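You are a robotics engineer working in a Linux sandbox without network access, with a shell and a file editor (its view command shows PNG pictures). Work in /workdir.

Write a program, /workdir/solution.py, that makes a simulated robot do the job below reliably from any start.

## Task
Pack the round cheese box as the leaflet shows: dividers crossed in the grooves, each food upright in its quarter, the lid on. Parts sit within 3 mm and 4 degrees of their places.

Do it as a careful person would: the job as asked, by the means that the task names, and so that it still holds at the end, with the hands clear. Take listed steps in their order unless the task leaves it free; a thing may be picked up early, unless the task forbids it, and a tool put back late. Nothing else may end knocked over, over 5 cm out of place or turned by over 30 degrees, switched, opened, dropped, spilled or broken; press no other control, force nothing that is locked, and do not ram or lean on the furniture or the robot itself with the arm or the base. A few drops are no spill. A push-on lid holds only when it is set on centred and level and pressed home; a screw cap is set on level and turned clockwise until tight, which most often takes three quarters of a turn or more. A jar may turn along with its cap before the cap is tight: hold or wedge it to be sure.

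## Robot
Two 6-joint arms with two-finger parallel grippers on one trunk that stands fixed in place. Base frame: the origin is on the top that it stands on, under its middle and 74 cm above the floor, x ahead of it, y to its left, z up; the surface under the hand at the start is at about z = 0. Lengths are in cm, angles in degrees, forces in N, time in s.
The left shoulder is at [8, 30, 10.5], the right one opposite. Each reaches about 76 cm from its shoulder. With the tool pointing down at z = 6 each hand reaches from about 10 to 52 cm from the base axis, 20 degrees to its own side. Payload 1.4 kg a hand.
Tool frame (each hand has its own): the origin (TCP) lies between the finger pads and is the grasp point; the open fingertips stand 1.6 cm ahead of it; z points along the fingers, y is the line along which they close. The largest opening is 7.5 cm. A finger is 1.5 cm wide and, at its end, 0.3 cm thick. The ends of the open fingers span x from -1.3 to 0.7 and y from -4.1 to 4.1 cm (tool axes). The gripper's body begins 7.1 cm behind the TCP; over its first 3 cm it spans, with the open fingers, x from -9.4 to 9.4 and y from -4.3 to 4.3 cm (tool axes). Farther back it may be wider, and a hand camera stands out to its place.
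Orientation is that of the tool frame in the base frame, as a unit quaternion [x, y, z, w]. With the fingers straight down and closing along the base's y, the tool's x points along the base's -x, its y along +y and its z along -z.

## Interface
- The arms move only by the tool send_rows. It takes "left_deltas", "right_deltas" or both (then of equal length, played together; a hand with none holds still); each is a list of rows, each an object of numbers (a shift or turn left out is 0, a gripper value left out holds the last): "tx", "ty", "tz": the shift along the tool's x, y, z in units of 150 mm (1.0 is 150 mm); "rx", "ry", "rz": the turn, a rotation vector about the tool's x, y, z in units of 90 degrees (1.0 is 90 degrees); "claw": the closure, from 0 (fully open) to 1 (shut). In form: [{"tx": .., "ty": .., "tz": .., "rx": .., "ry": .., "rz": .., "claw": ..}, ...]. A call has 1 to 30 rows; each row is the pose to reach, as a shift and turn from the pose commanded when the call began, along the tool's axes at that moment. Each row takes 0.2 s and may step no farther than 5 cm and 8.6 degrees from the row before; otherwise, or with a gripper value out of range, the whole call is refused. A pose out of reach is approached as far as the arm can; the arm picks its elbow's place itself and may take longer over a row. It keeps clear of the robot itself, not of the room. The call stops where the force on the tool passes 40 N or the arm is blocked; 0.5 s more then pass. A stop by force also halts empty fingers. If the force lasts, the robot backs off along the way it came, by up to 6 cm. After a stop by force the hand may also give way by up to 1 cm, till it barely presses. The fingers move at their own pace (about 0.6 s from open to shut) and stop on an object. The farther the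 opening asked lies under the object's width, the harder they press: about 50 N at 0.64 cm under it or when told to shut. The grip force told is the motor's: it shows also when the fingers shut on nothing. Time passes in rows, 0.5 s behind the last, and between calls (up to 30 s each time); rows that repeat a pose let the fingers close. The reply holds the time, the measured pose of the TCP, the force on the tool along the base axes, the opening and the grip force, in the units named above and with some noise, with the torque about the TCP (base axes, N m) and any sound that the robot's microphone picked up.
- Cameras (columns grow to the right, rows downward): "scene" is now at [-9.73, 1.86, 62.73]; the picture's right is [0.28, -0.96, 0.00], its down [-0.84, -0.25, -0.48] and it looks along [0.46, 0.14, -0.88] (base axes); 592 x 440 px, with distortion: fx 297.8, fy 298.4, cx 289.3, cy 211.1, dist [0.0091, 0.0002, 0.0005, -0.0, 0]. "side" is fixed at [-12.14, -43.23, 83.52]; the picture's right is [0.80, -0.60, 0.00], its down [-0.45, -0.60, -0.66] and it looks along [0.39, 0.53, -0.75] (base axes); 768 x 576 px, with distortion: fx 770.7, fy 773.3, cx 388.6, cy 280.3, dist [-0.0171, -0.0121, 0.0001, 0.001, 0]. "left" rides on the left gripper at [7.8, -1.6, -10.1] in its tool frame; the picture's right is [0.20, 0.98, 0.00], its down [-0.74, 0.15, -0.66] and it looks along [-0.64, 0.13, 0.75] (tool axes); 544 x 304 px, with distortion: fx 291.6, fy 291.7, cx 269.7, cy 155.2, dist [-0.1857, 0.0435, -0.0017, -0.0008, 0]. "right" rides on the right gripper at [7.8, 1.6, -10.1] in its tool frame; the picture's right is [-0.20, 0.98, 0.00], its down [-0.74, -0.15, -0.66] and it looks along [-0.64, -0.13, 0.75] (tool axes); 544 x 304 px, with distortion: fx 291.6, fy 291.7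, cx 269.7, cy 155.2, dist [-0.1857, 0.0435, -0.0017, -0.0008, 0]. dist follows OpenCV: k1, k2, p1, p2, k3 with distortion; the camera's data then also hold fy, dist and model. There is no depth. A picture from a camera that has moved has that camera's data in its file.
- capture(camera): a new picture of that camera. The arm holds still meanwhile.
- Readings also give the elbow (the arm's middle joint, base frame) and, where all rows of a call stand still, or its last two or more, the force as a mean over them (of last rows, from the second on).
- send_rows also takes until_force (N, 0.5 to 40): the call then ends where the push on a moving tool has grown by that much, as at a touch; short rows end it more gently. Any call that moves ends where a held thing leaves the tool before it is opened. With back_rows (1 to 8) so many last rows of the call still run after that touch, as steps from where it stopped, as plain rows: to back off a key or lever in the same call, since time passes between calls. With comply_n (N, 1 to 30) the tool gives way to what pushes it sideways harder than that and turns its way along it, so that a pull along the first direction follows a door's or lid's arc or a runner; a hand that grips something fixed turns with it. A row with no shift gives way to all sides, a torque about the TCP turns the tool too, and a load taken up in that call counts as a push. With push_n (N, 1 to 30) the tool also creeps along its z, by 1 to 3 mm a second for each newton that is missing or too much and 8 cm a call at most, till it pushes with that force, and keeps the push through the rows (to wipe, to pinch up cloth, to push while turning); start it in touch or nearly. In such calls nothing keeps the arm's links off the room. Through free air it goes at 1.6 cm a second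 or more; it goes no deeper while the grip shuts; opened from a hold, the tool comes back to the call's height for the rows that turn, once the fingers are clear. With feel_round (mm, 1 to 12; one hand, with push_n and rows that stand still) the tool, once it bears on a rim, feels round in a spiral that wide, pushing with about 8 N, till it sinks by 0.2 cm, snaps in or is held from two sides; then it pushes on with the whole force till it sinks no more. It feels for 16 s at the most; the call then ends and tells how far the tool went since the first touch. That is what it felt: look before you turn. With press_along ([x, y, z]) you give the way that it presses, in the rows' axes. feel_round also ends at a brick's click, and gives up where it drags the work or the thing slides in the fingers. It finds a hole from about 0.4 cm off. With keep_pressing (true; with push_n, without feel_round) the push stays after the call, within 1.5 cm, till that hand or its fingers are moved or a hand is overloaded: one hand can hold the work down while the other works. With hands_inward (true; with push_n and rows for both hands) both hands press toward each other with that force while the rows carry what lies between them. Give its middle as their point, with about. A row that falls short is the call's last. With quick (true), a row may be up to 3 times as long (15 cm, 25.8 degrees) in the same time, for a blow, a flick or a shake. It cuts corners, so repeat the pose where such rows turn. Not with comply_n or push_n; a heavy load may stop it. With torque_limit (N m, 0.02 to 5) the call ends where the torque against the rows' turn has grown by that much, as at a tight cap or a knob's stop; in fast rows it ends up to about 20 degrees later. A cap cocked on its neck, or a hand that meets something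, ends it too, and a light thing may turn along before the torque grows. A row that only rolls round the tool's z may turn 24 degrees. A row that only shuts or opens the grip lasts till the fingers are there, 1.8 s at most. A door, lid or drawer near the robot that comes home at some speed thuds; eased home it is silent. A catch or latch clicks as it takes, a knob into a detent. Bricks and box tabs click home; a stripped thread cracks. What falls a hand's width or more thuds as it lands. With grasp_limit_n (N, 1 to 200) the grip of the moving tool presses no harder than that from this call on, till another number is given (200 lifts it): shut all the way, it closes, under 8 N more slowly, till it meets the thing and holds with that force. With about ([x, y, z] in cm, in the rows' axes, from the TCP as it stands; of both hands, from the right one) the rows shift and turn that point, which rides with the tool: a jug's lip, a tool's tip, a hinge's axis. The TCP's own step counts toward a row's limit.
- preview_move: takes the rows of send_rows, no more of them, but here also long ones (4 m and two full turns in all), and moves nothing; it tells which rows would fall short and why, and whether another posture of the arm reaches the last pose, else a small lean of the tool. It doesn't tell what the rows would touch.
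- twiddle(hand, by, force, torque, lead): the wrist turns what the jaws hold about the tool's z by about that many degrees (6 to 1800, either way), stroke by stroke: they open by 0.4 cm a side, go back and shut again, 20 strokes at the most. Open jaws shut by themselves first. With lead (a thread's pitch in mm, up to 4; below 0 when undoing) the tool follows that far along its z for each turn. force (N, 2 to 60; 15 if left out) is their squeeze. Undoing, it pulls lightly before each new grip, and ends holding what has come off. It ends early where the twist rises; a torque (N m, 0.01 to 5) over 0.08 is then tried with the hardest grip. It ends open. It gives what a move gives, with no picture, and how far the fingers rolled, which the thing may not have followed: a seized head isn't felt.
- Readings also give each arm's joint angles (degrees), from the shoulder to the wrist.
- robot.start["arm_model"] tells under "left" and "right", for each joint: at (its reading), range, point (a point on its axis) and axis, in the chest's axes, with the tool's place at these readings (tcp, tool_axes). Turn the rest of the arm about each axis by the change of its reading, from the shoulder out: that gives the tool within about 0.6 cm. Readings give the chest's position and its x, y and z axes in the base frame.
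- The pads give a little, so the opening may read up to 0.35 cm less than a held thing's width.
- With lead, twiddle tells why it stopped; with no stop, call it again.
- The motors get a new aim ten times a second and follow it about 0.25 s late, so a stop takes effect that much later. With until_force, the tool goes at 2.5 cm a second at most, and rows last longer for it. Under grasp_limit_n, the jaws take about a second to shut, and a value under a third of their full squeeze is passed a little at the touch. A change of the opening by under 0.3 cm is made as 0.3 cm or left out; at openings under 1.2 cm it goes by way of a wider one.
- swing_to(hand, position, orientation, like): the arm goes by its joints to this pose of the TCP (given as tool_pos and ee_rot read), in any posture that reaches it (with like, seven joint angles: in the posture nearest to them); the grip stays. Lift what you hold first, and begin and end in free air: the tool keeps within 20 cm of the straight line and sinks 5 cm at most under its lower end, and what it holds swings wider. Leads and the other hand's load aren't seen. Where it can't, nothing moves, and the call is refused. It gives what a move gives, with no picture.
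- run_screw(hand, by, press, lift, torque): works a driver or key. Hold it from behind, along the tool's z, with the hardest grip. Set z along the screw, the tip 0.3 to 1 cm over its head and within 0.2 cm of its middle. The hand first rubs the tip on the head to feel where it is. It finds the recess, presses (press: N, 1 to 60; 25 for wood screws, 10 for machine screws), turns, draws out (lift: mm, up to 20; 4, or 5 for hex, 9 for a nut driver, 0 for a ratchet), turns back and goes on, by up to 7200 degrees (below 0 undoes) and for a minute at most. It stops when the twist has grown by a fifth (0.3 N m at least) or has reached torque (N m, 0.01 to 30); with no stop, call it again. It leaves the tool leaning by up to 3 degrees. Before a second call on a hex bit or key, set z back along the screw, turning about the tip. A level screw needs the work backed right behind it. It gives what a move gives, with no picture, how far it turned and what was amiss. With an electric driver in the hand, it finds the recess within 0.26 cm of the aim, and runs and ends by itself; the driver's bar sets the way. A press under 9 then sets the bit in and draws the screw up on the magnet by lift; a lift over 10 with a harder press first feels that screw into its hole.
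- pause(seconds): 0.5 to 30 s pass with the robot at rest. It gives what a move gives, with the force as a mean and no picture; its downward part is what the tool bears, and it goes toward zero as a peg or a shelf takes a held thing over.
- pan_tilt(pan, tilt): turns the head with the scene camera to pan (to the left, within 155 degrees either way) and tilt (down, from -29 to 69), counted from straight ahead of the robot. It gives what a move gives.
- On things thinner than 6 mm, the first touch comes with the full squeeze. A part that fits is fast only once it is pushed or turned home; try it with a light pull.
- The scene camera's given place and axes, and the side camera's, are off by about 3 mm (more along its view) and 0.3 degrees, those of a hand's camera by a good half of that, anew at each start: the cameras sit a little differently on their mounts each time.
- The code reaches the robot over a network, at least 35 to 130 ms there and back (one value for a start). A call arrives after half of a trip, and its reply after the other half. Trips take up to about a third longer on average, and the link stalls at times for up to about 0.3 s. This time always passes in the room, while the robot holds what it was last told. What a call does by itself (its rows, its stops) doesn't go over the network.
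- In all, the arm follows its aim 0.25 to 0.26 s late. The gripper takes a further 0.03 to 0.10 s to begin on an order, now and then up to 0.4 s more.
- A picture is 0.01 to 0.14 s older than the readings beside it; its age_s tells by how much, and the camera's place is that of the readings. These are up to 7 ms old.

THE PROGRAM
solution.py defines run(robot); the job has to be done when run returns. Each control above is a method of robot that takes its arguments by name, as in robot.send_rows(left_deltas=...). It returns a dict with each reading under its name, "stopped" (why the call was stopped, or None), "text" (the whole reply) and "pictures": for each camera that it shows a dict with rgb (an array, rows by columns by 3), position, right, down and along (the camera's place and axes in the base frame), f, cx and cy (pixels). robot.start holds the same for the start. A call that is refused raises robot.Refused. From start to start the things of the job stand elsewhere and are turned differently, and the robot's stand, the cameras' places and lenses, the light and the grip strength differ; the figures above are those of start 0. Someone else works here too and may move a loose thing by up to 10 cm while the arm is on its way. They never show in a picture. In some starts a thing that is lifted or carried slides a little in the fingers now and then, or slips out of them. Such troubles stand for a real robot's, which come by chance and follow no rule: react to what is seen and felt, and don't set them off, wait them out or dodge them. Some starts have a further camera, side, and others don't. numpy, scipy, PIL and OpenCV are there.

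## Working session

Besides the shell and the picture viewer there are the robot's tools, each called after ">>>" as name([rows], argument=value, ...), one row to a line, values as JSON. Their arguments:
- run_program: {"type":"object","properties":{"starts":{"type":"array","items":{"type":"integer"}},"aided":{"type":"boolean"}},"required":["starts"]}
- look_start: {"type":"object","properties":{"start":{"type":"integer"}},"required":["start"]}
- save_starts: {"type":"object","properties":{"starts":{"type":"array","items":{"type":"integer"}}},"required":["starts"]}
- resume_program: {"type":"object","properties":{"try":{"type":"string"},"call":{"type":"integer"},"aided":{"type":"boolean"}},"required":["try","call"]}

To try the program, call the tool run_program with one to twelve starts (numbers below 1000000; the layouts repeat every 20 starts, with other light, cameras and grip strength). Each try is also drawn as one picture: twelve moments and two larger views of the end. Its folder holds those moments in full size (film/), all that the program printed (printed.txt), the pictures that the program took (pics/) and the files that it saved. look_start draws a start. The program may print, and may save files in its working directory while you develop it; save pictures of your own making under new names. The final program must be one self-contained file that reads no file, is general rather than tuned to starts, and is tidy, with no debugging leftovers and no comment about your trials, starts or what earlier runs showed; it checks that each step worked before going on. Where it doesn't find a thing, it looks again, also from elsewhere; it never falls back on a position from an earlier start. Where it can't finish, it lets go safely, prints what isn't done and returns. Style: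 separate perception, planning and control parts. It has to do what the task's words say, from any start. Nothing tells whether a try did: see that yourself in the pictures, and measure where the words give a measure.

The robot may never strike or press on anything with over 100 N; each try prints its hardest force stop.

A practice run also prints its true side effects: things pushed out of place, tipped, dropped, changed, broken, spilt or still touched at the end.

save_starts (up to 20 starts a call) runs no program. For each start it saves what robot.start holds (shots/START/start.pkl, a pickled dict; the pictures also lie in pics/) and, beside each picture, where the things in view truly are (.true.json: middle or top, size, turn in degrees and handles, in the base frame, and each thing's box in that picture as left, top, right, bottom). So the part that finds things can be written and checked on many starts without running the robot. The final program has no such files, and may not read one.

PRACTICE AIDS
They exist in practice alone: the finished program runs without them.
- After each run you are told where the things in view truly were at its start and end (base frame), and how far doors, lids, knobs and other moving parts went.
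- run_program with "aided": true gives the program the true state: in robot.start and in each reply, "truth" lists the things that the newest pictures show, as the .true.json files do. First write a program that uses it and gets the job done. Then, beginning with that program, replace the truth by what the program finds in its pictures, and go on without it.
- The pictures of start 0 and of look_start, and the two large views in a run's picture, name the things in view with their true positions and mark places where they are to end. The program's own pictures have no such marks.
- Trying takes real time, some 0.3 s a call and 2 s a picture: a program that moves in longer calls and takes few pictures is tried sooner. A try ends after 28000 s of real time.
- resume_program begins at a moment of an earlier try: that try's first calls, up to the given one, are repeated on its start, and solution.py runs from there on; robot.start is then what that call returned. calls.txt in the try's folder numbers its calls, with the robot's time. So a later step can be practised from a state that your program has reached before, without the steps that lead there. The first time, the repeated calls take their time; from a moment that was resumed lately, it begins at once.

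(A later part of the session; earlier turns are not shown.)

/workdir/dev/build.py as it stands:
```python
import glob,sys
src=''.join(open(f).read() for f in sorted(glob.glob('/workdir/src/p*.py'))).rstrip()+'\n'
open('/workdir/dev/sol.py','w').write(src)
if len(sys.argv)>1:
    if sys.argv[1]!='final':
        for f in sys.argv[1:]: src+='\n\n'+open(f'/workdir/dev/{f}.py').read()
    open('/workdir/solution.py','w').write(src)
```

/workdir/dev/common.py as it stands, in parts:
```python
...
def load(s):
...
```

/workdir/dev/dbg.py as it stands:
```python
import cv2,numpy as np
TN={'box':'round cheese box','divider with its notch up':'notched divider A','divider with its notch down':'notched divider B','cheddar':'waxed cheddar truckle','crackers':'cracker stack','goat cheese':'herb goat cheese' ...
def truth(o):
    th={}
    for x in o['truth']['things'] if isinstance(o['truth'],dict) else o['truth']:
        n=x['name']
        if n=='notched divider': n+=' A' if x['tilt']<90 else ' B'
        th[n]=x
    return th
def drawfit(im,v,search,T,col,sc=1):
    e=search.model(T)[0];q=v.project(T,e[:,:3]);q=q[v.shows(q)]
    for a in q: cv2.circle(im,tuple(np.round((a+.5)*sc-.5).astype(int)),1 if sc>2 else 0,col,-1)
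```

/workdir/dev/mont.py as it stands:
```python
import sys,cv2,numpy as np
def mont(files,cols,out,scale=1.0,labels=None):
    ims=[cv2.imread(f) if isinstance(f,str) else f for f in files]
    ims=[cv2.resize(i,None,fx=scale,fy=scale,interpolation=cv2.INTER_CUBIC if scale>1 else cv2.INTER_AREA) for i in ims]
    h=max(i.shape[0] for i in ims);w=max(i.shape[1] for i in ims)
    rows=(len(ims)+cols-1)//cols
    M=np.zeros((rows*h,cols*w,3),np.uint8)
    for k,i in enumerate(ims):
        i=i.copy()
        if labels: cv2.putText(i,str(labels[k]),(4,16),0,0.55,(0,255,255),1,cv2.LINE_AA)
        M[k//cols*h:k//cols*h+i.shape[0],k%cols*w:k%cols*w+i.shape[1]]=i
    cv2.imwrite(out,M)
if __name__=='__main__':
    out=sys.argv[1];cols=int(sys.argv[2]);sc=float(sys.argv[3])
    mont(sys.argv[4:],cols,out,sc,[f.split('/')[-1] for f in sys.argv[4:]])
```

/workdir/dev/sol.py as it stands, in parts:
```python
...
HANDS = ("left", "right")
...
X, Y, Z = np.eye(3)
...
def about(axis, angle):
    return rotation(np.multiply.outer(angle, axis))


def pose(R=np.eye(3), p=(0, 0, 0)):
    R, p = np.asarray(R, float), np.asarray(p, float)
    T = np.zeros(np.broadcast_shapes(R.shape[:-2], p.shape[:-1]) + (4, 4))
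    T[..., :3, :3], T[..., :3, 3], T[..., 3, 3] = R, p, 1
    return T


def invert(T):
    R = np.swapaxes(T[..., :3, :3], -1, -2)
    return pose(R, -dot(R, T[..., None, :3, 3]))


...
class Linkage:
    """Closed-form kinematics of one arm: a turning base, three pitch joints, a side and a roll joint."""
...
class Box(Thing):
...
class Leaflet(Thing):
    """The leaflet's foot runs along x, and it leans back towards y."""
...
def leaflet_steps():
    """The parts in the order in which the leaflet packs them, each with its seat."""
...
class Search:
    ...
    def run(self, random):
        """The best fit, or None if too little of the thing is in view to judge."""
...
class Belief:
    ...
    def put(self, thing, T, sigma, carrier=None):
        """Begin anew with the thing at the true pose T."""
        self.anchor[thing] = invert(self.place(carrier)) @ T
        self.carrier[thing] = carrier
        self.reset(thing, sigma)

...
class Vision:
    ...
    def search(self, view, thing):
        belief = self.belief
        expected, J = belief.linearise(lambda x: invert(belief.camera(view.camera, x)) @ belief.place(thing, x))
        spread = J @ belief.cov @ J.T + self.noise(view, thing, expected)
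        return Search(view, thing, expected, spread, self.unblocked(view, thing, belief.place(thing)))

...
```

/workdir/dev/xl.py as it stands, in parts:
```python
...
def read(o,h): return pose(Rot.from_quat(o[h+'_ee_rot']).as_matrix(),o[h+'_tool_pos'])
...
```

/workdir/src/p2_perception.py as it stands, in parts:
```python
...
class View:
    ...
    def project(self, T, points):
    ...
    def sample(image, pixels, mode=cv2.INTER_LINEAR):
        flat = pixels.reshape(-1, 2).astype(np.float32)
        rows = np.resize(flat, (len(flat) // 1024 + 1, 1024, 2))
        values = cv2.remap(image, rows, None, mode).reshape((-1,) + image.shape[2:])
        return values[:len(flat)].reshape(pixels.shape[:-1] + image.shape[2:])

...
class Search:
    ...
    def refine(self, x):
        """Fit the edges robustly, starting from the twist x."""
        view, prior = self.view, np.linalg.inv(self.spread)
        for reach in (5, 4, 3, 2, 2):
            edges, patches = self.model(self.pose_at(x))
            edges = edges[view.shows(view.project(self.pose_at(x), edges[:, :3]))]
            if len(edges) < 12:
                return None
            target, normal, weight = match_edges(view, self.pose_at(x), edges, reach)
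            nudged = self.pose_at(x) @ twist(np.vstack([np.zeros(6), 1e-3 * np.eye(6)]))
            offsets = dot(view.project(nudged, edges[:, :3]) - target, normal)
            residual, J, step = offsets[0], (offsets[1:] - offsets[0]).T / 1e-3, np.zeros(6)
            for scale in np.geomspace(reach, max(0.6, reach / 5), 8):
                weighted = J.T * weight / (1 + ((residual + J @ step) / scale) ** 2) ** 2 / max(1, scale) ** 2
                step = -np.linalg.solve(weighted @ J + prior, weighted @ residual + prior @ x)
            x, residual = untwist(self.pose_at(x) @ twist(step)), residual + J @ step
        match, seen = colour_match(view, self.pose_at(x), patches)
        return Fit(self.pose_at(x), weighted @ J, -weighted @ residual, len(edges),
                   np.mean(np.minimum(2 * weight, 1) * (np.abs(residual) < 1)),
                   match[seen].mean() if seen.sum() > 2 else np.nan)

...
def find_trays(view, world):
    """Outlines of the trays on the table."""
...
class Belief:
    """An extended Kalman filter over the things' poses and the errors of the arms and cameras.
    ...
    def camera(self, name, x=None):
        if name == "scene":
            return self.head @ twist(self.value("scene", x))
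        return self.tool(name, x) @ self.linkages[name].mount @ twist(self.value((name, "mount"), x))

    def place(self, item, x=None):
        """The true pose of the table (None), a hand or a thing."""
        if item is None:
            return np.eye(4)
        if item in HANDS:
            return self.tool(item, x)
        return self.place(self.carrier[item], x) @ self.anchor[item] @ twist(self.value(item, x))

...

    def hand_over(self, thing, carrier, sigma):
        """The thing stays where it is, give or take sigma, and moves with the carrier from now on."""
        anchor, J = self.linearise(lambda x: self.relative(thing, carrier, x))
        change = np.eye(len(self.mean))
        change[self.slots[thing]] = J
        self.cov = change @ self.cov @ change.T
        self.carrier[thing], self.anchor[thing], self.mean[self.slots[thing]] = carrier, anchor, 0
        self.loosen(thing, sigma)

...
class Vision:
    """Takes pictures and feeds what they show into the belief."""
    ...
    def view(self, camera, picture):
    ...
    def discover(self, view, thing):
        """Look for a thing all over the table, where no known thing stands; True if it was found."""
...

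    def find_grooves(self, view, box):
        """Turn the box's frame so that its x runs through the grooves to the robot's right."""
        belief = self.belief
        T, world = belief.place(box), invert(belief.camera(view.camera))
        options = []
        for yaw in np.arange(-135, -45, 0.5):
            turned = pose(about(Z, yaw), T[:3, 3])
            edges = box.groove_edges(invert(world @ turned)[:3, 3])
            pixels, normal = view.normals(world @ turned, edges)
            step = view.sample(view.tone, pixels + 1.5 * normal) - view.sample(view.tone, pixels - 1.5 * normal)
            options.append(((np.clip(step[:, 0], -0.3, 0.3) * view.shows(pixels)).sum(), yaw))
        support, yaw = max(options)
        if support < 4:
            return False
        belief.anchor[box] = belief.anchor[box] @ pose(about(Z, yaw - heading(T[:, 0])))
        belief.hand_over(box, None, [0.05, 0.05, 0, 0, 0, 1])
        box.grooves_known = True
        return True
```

```bash
cd /workdir/dev; sed -i 's/x, residual = untwist(self.pose_at(x) @ twist(step))/x, residual = untwist(twist(x) @ twist(step))/' ../src/p2_perception.py; python build.py; python t2.py 004_start3
```

```text
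box [31.12 10.36 -0.  ] -73.5 [30.7, 10.2, 2.8] -94.0 0.78 0.70
leaflet [50.77 11.71  0.  ] -90.6 [59.8, 11.6, 13.3] -90.0 1.00 0.75
divider with its notch up [ 44.66 -17.12   0.4 ] -91.6 [39.7, -17.1, 2.6] -91.0 0.92 0.85
divider with its notch down [ 40.16 -17.05   0.4 ] -91.3 [44.2, -17.2, 2.6] -91.0 0.78 0.96
cheddar [ 23.82 -21.72   0.4 ] -125.0 [23.4, -21.8, 2.3] -91.0 1.00 0.85
crackers [ 23.98 -11.67   0.4 ] -111.3 [23.6, -11.8, 2.5] -91.0 0.77 0.75
goat cheese [ 32.62 -21.89   0.4 ] -119.1 [32.1, -22.0, 2.2] -91.0 0.78 0.82
jar [ 32.86 -11.91   0.4 ] -107.1 [32.3, -12.0, 2.6] -91.0 0.70 0.89
lid [33.51 34.93  0.4 ] -51.6 [33.1, 34.8, 2.4] -88.0 0.84 0.81
grooves True -95.0
1 l 0.8s  roundche(173 0.78 0.77 2) B(47 0.57 0.91 2) crackers(58 1.00 0.92 10) herbgoat(33 0.94 0.72 3) figchutn(104 0.96 0.88 2) roundbox(114 0.93 0.91 5)
2 l 0.6s  roundche(312 0.92 0.93 12) A(44 0.73 0.78 1) B(41 0.88 0.94 1) figchutn(37 0.84 0.92 1) roundbox(257 0.97 0.77 5)
3 l 0.2s  roundche(244 0.92 0.93 2) roundbox(144 0.94 0.86 0)
4 l 0.2s  roundche(272 0.88 0.89 2) roundbox(117 0.87 nan 1)
5 l 0.3s  roundche(275 0.87 0.94 5) roundbox(25 0.92 nan 1)
6 l 0.3s  roundche(317 0.83 0.88 10) roundbox(200 0.69 0.75 1)
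7 l 0.3s  roundche(343 0.88 0.88 3) A(65 0.72 0.86 0) B(63 0.91 0.95 0) figchutn(63 0.94 0.86 1) roundbox(278 0.85 0.77 1)
8 l 0.4s  roundche(303 0.93 0.86 4) A(34 0.68 0.80 0) B(27 0.96 nan 0) roundbox(352 0.78 0.73 1)
9 l 0.3s  roundche(325 0.90 0.92 6) A(108 0.71 0.91 0) B(130 0.86 0.94 0) figchutn(80 0.93 0.76 0) roundbox(206 0.92 0.80 1)
10 l 0.4s  roundche(345 0.90 0.85 1) A(18 1.00 nan 0) B(80 0.82 0.94 1) waxedche(26 1.00 0.78 0) crackers(104 0.98 0.88 0) herbgoat(54 0.81 0.74 1) figchutn(104 0.97 0.73 0) roundbox(188 0.94 0.85 4)
11 l 0.3s  roundche(270 0.89 0.93 4) A(117 0.74 0.79 1) B(78 0.82 0.89 0) waxedche(21 1.00 0.76 1) crackers(83 1.00 0.87 1)
12 l 0.2s  roundche(311 0.91 0.94 3) B(48 0.75 0.72 1) figchutn(81 0.97 0.92 1)
13 l 0.4s  roundche(336 0.91 0.85 9) A(107 0.62 0.66 0) B(142 0.67 0.70 0) waxedche(19 1.00 0.65 0) crackers(40 1.00 0.88 0) herbgoat(36 0.92 0.76 0) figchutn(107 0.96 0.63 0)
14 l 0.3s  roundche(302 0.94 0.94 2) A(24 0.83 nan 0) crackers(73 0.99 0.85 2) figchutn(32 0.95 nan 0)
15 l 0.2s  roundche(298 0.93 0.93 3) A(34 0.97 nan 1)
16 l 0.3s  roundche(308 0.87 0.83 5) A(38 0.76 0.52 0) waxedche(42 1.00 0.61 1) crackers(107 0.99 0.80 0) figchutn(58 0.95 0.67 0)
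17 l 0.3s  roundche(266 0.89 0.94 1) A(33 0.70 0.69 0) B(62 0.76 0.87 0) waxedche(20 1.00 0.79 0) crackers(66 1.00 0.87 0)
18 l 0.4s  roundche(272 0.89 0.90 2) B(30 0.67 nan 2) crackers(63 0.98 0.93 0) herbgoat(35 1.00 0.75 0) figchutn(104 0.98 0.88 0) roundbox(119 1.00 0.89 0)
19 l 0.2s  roundbox(248 0.93 0.92 5)
20 r 0.4s  roundche(318 0.89 0.87 1) roundbox(151 0.75 0.87 0)
21 r 0.4s  roundche(356 0.89 0.84 1) B(26 1.00 nan 1) roundbox(198 0.64 0.86 0)
22 r 0.3s  roundche(355 0.86 0.91 1) roundbox(351 0.63 0.87 2)
23 r 0.3s  roundche(363 0.79 0.87 1) roundbox(280 0.56 0.80 1)
24 r 0.3s  roundche(275 0.88 0.89 3) roundbox(142 0.65 0.85 1)
25 r 0.3s  roundche(296 0.90 0.90 3) A(48 0.67 0.85 1) B(47 0.94 0.93 0) figchutn(46 0.87 nan 0) roundbox(271 0.68 0.88 1)
26 r 0.4s  roundche(362 0.83 0.90 3) A(67 0.89 0.93 0) B(129 0.62 0.92 0) crackers(59 0.93 0.91 1) herbgoat(39 0.96 0.68 0) figchutn(104 0.91 0.80 0) roundbox(180 0.78 0.91 1)
27 r 0.4s  roundche(353 0.81 0.81 2) A(68 0.96 0.93 0) B(115 0.74 0.91 1) crackers(56 0.98 0.86 2) herbgoat(30 0.95 0.68 1) figchutn(107 0.89 0.64 0) roundbox(186 0.75 0.85 2)
28 r 0.3s  roundche(329 0.76 0.89 3) roundbox(182 0.60 0.82 1)
29 r 0.4s  roundche(328 0.87 0.86 10) A(20 0.80 nan 0) B(16 1.00 nan 0) roundbox(107 0.74 0.84 0)
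30 r 0.3s  roundche(310 0.88 0.90 19) roundbox(149 0.79 0.88 2)
31 r 0.3s  roundche(98 0.84 0.79 2) A(103 0.75 0.75 0) B(131 0.84 0.89 1) crackers(101 0.92 0.85 1) herbgoat(54 0.82 0.84 0) figchutn(101 0.78 0.69 0)
32 r 0.4s  roundche(91 0.96 0.75 1) A(94 0.88 0.77 3) B(127 0.85 0.82 1) waxedche(28 1.00 0.66 0) crackers(56 0.89 0.85 0) herbgoat(44 0.73 0.88 0) figchutn(104 0.79 0.51 0)
33 r 0.3s  roundche(259 0.94 0.80 1) A(95 0.86 0.75 1) B(137 0.82 0.78 0) waxedche(34 1.00 0.76 0) crackers(66 0.97 0.89 0) herbgoat(47 0.77 0.81 0) figchutn(104 0.89 0.84 0) roundbox!!(242 0.32 0.70 0)
34 r 0.4s  roundche(251 0.87 0.79 1) A(82 0.67 0.74 0) B(120 0.88 0.86 0) crackers(35 0.89 0.85 2) herbgoat(54 0.69 0.75 1) figchutn(93 0.76 0.89 1) roundbox(31 0.97 nan 2)
35 r 0.3s  roundche(127 0.91 0.83 1) A(86 0.54 0.77 1) B(112 0.87 0.87 1) waxedche(24 1.00 0.92 0) herbgoat(54 0.71 0.77 0) figchutn(99 0.86 0.93 1)
36 r 0.2s  A(76 0.72 0.75 0) B(126 0.86 0.87 1) waxedche(54 1.00 0.78 0) herbgoat(54 0.68 0.76 0) figchutn(101 0.82 0.88 1)
37 r 0.3s  A(82 0.89 0.60 0) B(109 0.82 0.59 1) waxedche(29 1.00 0.70 0) crackers(101 0.91 0.84 0) herbgoat(54 0.66 0.70 0) figchutn(84 0.69 0.83 1)
38 s 0.3s  roundche(410 0.69 0.69 1) A(142 0.93 0.86 0) B(142 0.79 0.94 0) waxedche(54 0.98 0.85 0) crackers(104 0.76 0.74 0) herbgoat(54 0.73 0.83 0) figchutn(104 0.73 0.89 0) roundbox(363 0.87 0.90 1)
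box [30.7 10.2  0. ] -94.0 [30.7, 10.2, 2.8] -94.0
leaflet [50.25 11.55 -0.01] -90.2 [59.8, 11.6, 13.3] -90.0
divider with its notch up [ 44.3  -17.3    0.37] -91.0 [39.7, -17.1, 2.6] -91.0
divider with its notch down [ 39.78 -17.21   0.37] -91.0 [44.2, -17.2, 2.6] -91.0
cheddar [ 23.46 -21.96   0.4 ] -125.0 [23.4, -21.8, 2.3] -91.0
crackers [ 23.62 -11.94   0.43] -111.3 [23.6, -11.8, 2.5] -91.0
goat cheese [ 32.17 -22.09   0.39] -119.1 [32.1, -22.0, 2.2] -91.0
jar [ 32.35 -12.07   0.42] -107.0 [32.3, -12.0, 2.6] -91.0
lid [32.94 34.77  0.43] -51.6 [33.1, 34.8, 2.4] -88.0
scene [ 0.04  0.05 -0.27 -0.04  0.01 -0.21] [0.2  0.19 0.11 0.14 0.14 0.18]
('left', 'offset') [-0.33 -0.81 -0.34 -1.84  2.4  -2.71] [0.25 0.24 0.69 0.59 0.1  0.24]
('left', 'flex') [-0.    0.08  0.1   0.73  1.76  0.5 ] [0.01 0.03 0.13 0.24 0.48 0.3 ]
('left', 'play') [-0.03  0.03  0.02 -0.05 -0.26 -0.06] [0.08 0.07 0.08 0.12 0.16 0.24]
('left', 'shift') [-0.78 -0.15  0.17] [0.17 0.16 0.27]
('left', 'mount') [ 0.07 -0.15  0.13 -0.05  0.05  0.01] [0.05 0.07 0.06 0.08 0.14 0.15]
('right', 'offset') [-0.18 -0.14 -1.07 -0.73  0.1   1.94] [0.24 0.29 0.69 0.53 0.11 0.24]
('right', 'flex') [-0.    0.11  0.22  0.86  1.84  0.5 ] [0.01 0.02 0.12 0.29 0.49 0.3 ]
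('right', 'play') [ 0. -0. -0.  0.  0. -0.] [0.08 0.08 0.1  0.15 0.25 0.25]
('right', 'shift') [-0.31 -0.14  0.26] [0.2  0.16 0.29]
('right', 'mount') [ 0.04  0.15 -0.15 -0.11 -0.03 -0.03] [0.05 0.09 0.07 0.09 0.14 0.16]
```

```bash
cd /workdir/dev; python - <<'E'
import re
p='/workdir/src/p2_perception.py';s=open(p).read()
s=s.replace('''    def find_grooves(self, view, box):''','''    def notch_height(self, view, divider):
        """Positive if the picture shows a gap in the divider's upper half, negative for the lower."""
        T = invert(self.belief.camera(view.camera)) @ self.belief.place(divider)
        x, z = np.meshgrid(np.r_[-1.4, 1.4, np.arange(-0.4, 0.5, 0.1)], (0.6, 1.1, 1.6, 2.8, 3.3, 3.8))
        tone = view.sample(view.tone, view.project(T, np.stack([x, 0 * x, z], -1)))
        gap = np.linalg.norm(tone[:, 2:] - tone[:, :2].mean(1, keepdims=True), axis=-1)
        return gap[3:].mean(0).max() - gap[:3].mean(0).max()

    def tell_dividers_apart(self, view, up, down):
        if self.notch_height(view, up) < self.notch_height(view, down):
            self.belief.swap(up, down)

    def find_grooves(self, view, box):''')
s=s.replace('''    def hand_over(self, thing''','''    def swap(self, a, b):
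        for table in (self.slots, self.anchor, self.carrier):
            table[a], table[b] = table[b], table[a]

    def hand_over(self, thing''')
open(p,'w').write(s)
E
python build.py; cat > t4.py <<'E'
from sol import *
import sol,common,time,sys
from dbg import *
np.set_printoptions(precision=1,suppress=True,linewidth=200)
for s in range(20):
    st,th=common.load(s)
    B=Belief(st,{h:Linkage(st,h) for h in HANDS});V=Vision(None,B)
    box=Box();parts=leaflet_steps();things=[box,Leaflet()]+parts
    t0=time.time();v=V.view('scene',st['pictures']['scene']);V.trays=find_trays(v,invert(B.camera('scene')))
    ok=[V.discover(v,t) for t in things]
    V.tell_dividers_apart(v,*parts[:2]);line=''
    for t,o in zip(things,ok):
        if not o: line+=' MISSING '+t.name;continue
        T=B.place(t);e=T[:2,3]-th[TN[t.name]]['centre'][:2]
        if t.name=='leaflet': line+=' leaf%s'%e
        elif np.linalg.norm(e)>.9 or abs(T[2,3]-th[TN[t.name]]['foot_top_z'][0])>.1: line+=' BAD %s %s z%.1f'%(t.name,e,T[2,3])
    print(s,'%.1fs'%(time.time()-t0),len(V.trays),'%.2f %.2f'%tuple(V.notch_height(v,d) for d in parts[:2]),line)
E
python t4.py
```

```text
0 5.7s 2 0.39 -0.44  leaf[-9.1  0.5] MISSING lid
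1 5.2s 3 0.12 -0.26  leaf[-9.3  0.3] BAD divider with its notch down [ 0.6 -0.3] z-0.0
2 5.1s 2 0.32 -0.46  leaf[-9.2  0.1] MISSING lid
3 5.7s 2 0.33 -0.44  leaf[-9.1  0.1]
4 5.0s 2 0.40 -0.50  leaf[-9.7  0.2] MISSING lid
5 5.8s 3 0.24 -0.36  leaf[-9.5  0.4]
6 5.5s 2 0.26 -0.30  leaf[-9.2  0.2]
7 5.1s 2 0.26 -0.52  leaf[-9.5  1. ] BAD lid [0.3 1.4] z0.0
8 5.7s 3 0.19 -0.37  leaf[-9.3 -0.9]
9 6.1s 3 0.27 -0.35  leaf[-9.1  0.3]
10 5.8s 2 0.34 -0.39  leaf[-9.  -0.1] MISSING lid
11 5.9s 2 0.33 -0.39  leaf[-9.3 -0.4] MISSING lid
12 5.3s 2 0.31 -0.34  leaf[-9.  -0.3] BAD lid [ 0.7 -0.1] z0.0
13 5.9s 3 0.34 -0.32  leaf[-9.6  0.4] MISSING lid
14 5.8s 2 0.40 -0.47  leaf[-9.5 -0.4] MISSING goat cheese MISSING lid
15 5.7s 3 0.33 -0.43  leaf[-9.9 -0.6]
16 5.8s 2 0.26 -0.40  leaf[-9.   0.3]
17 5.7s 2 0.30 -0.32  leaf[-9.4  0.3]
18 5.7s 2 0.18 -0.31  leaf[-8.9  0. ] MISSING lid
19 5.0s 2 0.25 -0.34  leaf[-9.6 -0.3] BAD lid [0.1 0.6] z0.0
```

```bash
cd /workdir/dev; cat > t3.py <<'E'
from sol import *
import sol,common,time,sys
from dbg import *
from mont import mont
np.set_printoptions(precision=2,suppress=True,linewidth=200)
ims=[]
for s in range(20):
    st,th=common.load(s)
    B=Belief(st,{h:Linkage(st,h) for h in HANDS});V=Vision(None,B)
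    v=V.view('scene',st['pictures']['scene']);line=''
    for t in [Box()]+leaflet_steps()[:-1]:
        x=th[TN[t.name]]
        B.put(t,pose(about(Z,x['yaw']),x['centre'][:2]+[x['foot_top_z'][0]]),[.5,.5,.03,.1,.1,1]);se=V.search(v,t);f=se.run(V.random);line+=' %s %.2f %.2f |'%(t.name[:4],f.edges_found,f.colour)
        if t.name=='goat cheese':
            im=cv2.resize(st['pictures']['scene']['rgb'][...,::-1],None,fx=6,fy=6,interpolation=cv2.INTER_CUBIC);drawfit(im,v,se,f.pose,(0,255,0),6);c=(v.project(f.pose,Z[None]*2)[0]*6).astype(int);ims.append(im[c[1]-100:c[1]+100,c[0]-100:c[0]+100])
    print(s,line)
mont(ims,7,'m0.png')
E
python t3.py
```

```text
0  box 0.74 0.71 | divi 0.82 0.89 | divi 0.71 0.80 | ched 0.93 0.83 | crac 0.73 0.71 | goat 0.78 0.79 | jar 0.66 0.90 |
1  box 0.81 0.66 | divi 0.87 0.89 | divi 0.87 0.76 | ched 1.00 0.83 | crac 0.70 0.68 | goat 0.87 0.83 | jar 0.69 0.88 |
2  box 0.82 0.68 | divi 0.83 0.91 | divi 0.93 0.82 | ched 0.96 0.83 | crac 0.74 0.69 | goat 0.83 0.77 | jar 0.76 0.89 |
3  box 0.78 0.70 | divi 0.82 0.95 | divi 0.94 0.83 | ched 1.00 0.84 | crac 0.79 0.73 | goat 0.77 0.84 | jar 0.71 0.90 |
4  box 0.83 0.67 | divi 0.80 0.94 | divi 0.93 0.84 | ched 1.00 0.87 | crac 0.77 0.66 | goat 0.85 0.77 | jar 0.67 0.91 |
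5  box 0.79 0.71 | divi 0.77 0.92 | divi 0.85 0.81 | ched 1.00 0.85 | crac 0.74 0.72 | goat 0.76 0.84 | jar 0.66 0.91 |
6  box 0.80 0.66 | divi 0.84 0.91 | divi 0.94 0.79 | ched 1.00 0.84 | crac 0.73 0.66 | goat 0.78 0.80 | jar 0.70 0.85 |
7  box 0.79 0.65 | divi 0.78 0.96 | divi 0.92 0.82 | ched 1.00 0.77 | crac 0.74 0.64 | goat 0.79 0.81 | jar 0.66 0.88 |
8  box 0.80 0.69 | divi 0.87 0.93 | divi 0.99 0.86 | ched 1.00 0.85 | crac 0.75 0.71 | goat 0.84 0.83 | jar 0.79 0.88 |
9  box 0.79 0.73 | divi 0.93 0.95 | divi 0.97 0.85 | ched 1.00 0.84 | crac 0.77 0.75 | goat 0.82 0.80 | jar 0.79 0.91 |
10  box 0.82 0.58 | divi 0.93 0.95 | divi 0.99 0.84 | ched 1.00 0.85 | crac 0.75 0.59 | goat 0.83 0.63 | jar 0.77 0.92 |
11  box 0.78 0.72 | divi 0.84 0.94 | divi 0.78 0.81 | ched 0.94 0.83 | crac 0.69 0.72 | goat 0.83 0.85 | jar 0.77 0.91 |
12  box 0.76 0.62 | divi 0.89 0.92 | divi 0.89 0.74 | ched 1.00 0.75 | crac 0.77 0.66 | goat 0.71 0.87 | jar 0.65 0.90 |
13  box 0.77 0.71 | divi 0.93 0.93 | divi 0.84 0.85 | ched 1.00 0.76 | crac 0.72 0.67 | goat 0.74 0.81 | jar 0.68 0.89 |
14  box 0.79 0.64 | divi 0.82 0.95 | divi 1.00 0.82 | ched 1.00 0.87 | crac 0.75 0.46 | goat 0.76 0.41 | jar 0.67 0.87 |
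15  box 0.77 0.72 | divi 0.79 0.92 | divi 0.87 0.76 | ched 0.91 0.81 | crac 0.77 0.73 | goat 0.90 0.85 | jar 0.72 0.89 |
16  box 0.81 0.65 | divi 0.79 0.94 | divi 0.99 0.83 | ched 0.98 0.84 | crac 0.76 0.68 | goat 0.84 0.82 | jar 0.72 0.89 |
17  box 0.79 0.70 | divi 0.92 0.95 | divi 0.90 0.83 | ched 1.00 0.83 | crac 0.78 0.75 | goat 0.85 0.80 | jar 0.66 0.91 |
18  box 0.75 0.71 | divi 0.81 0.94 | divi 0.88 0.84 | ched 1.00 0.85 | crac 0.69 0.69 | goat 0.82 0.81 | jar 0.78 0.88 |
19  box 0.79 0.69 | divi 0.77 0.92 | divi 0.95 0.80 | ched 1.00 0.85 | crac 0.85 0.67 | goat 0.79 0.83 | jar 0.69 0.91 |
```

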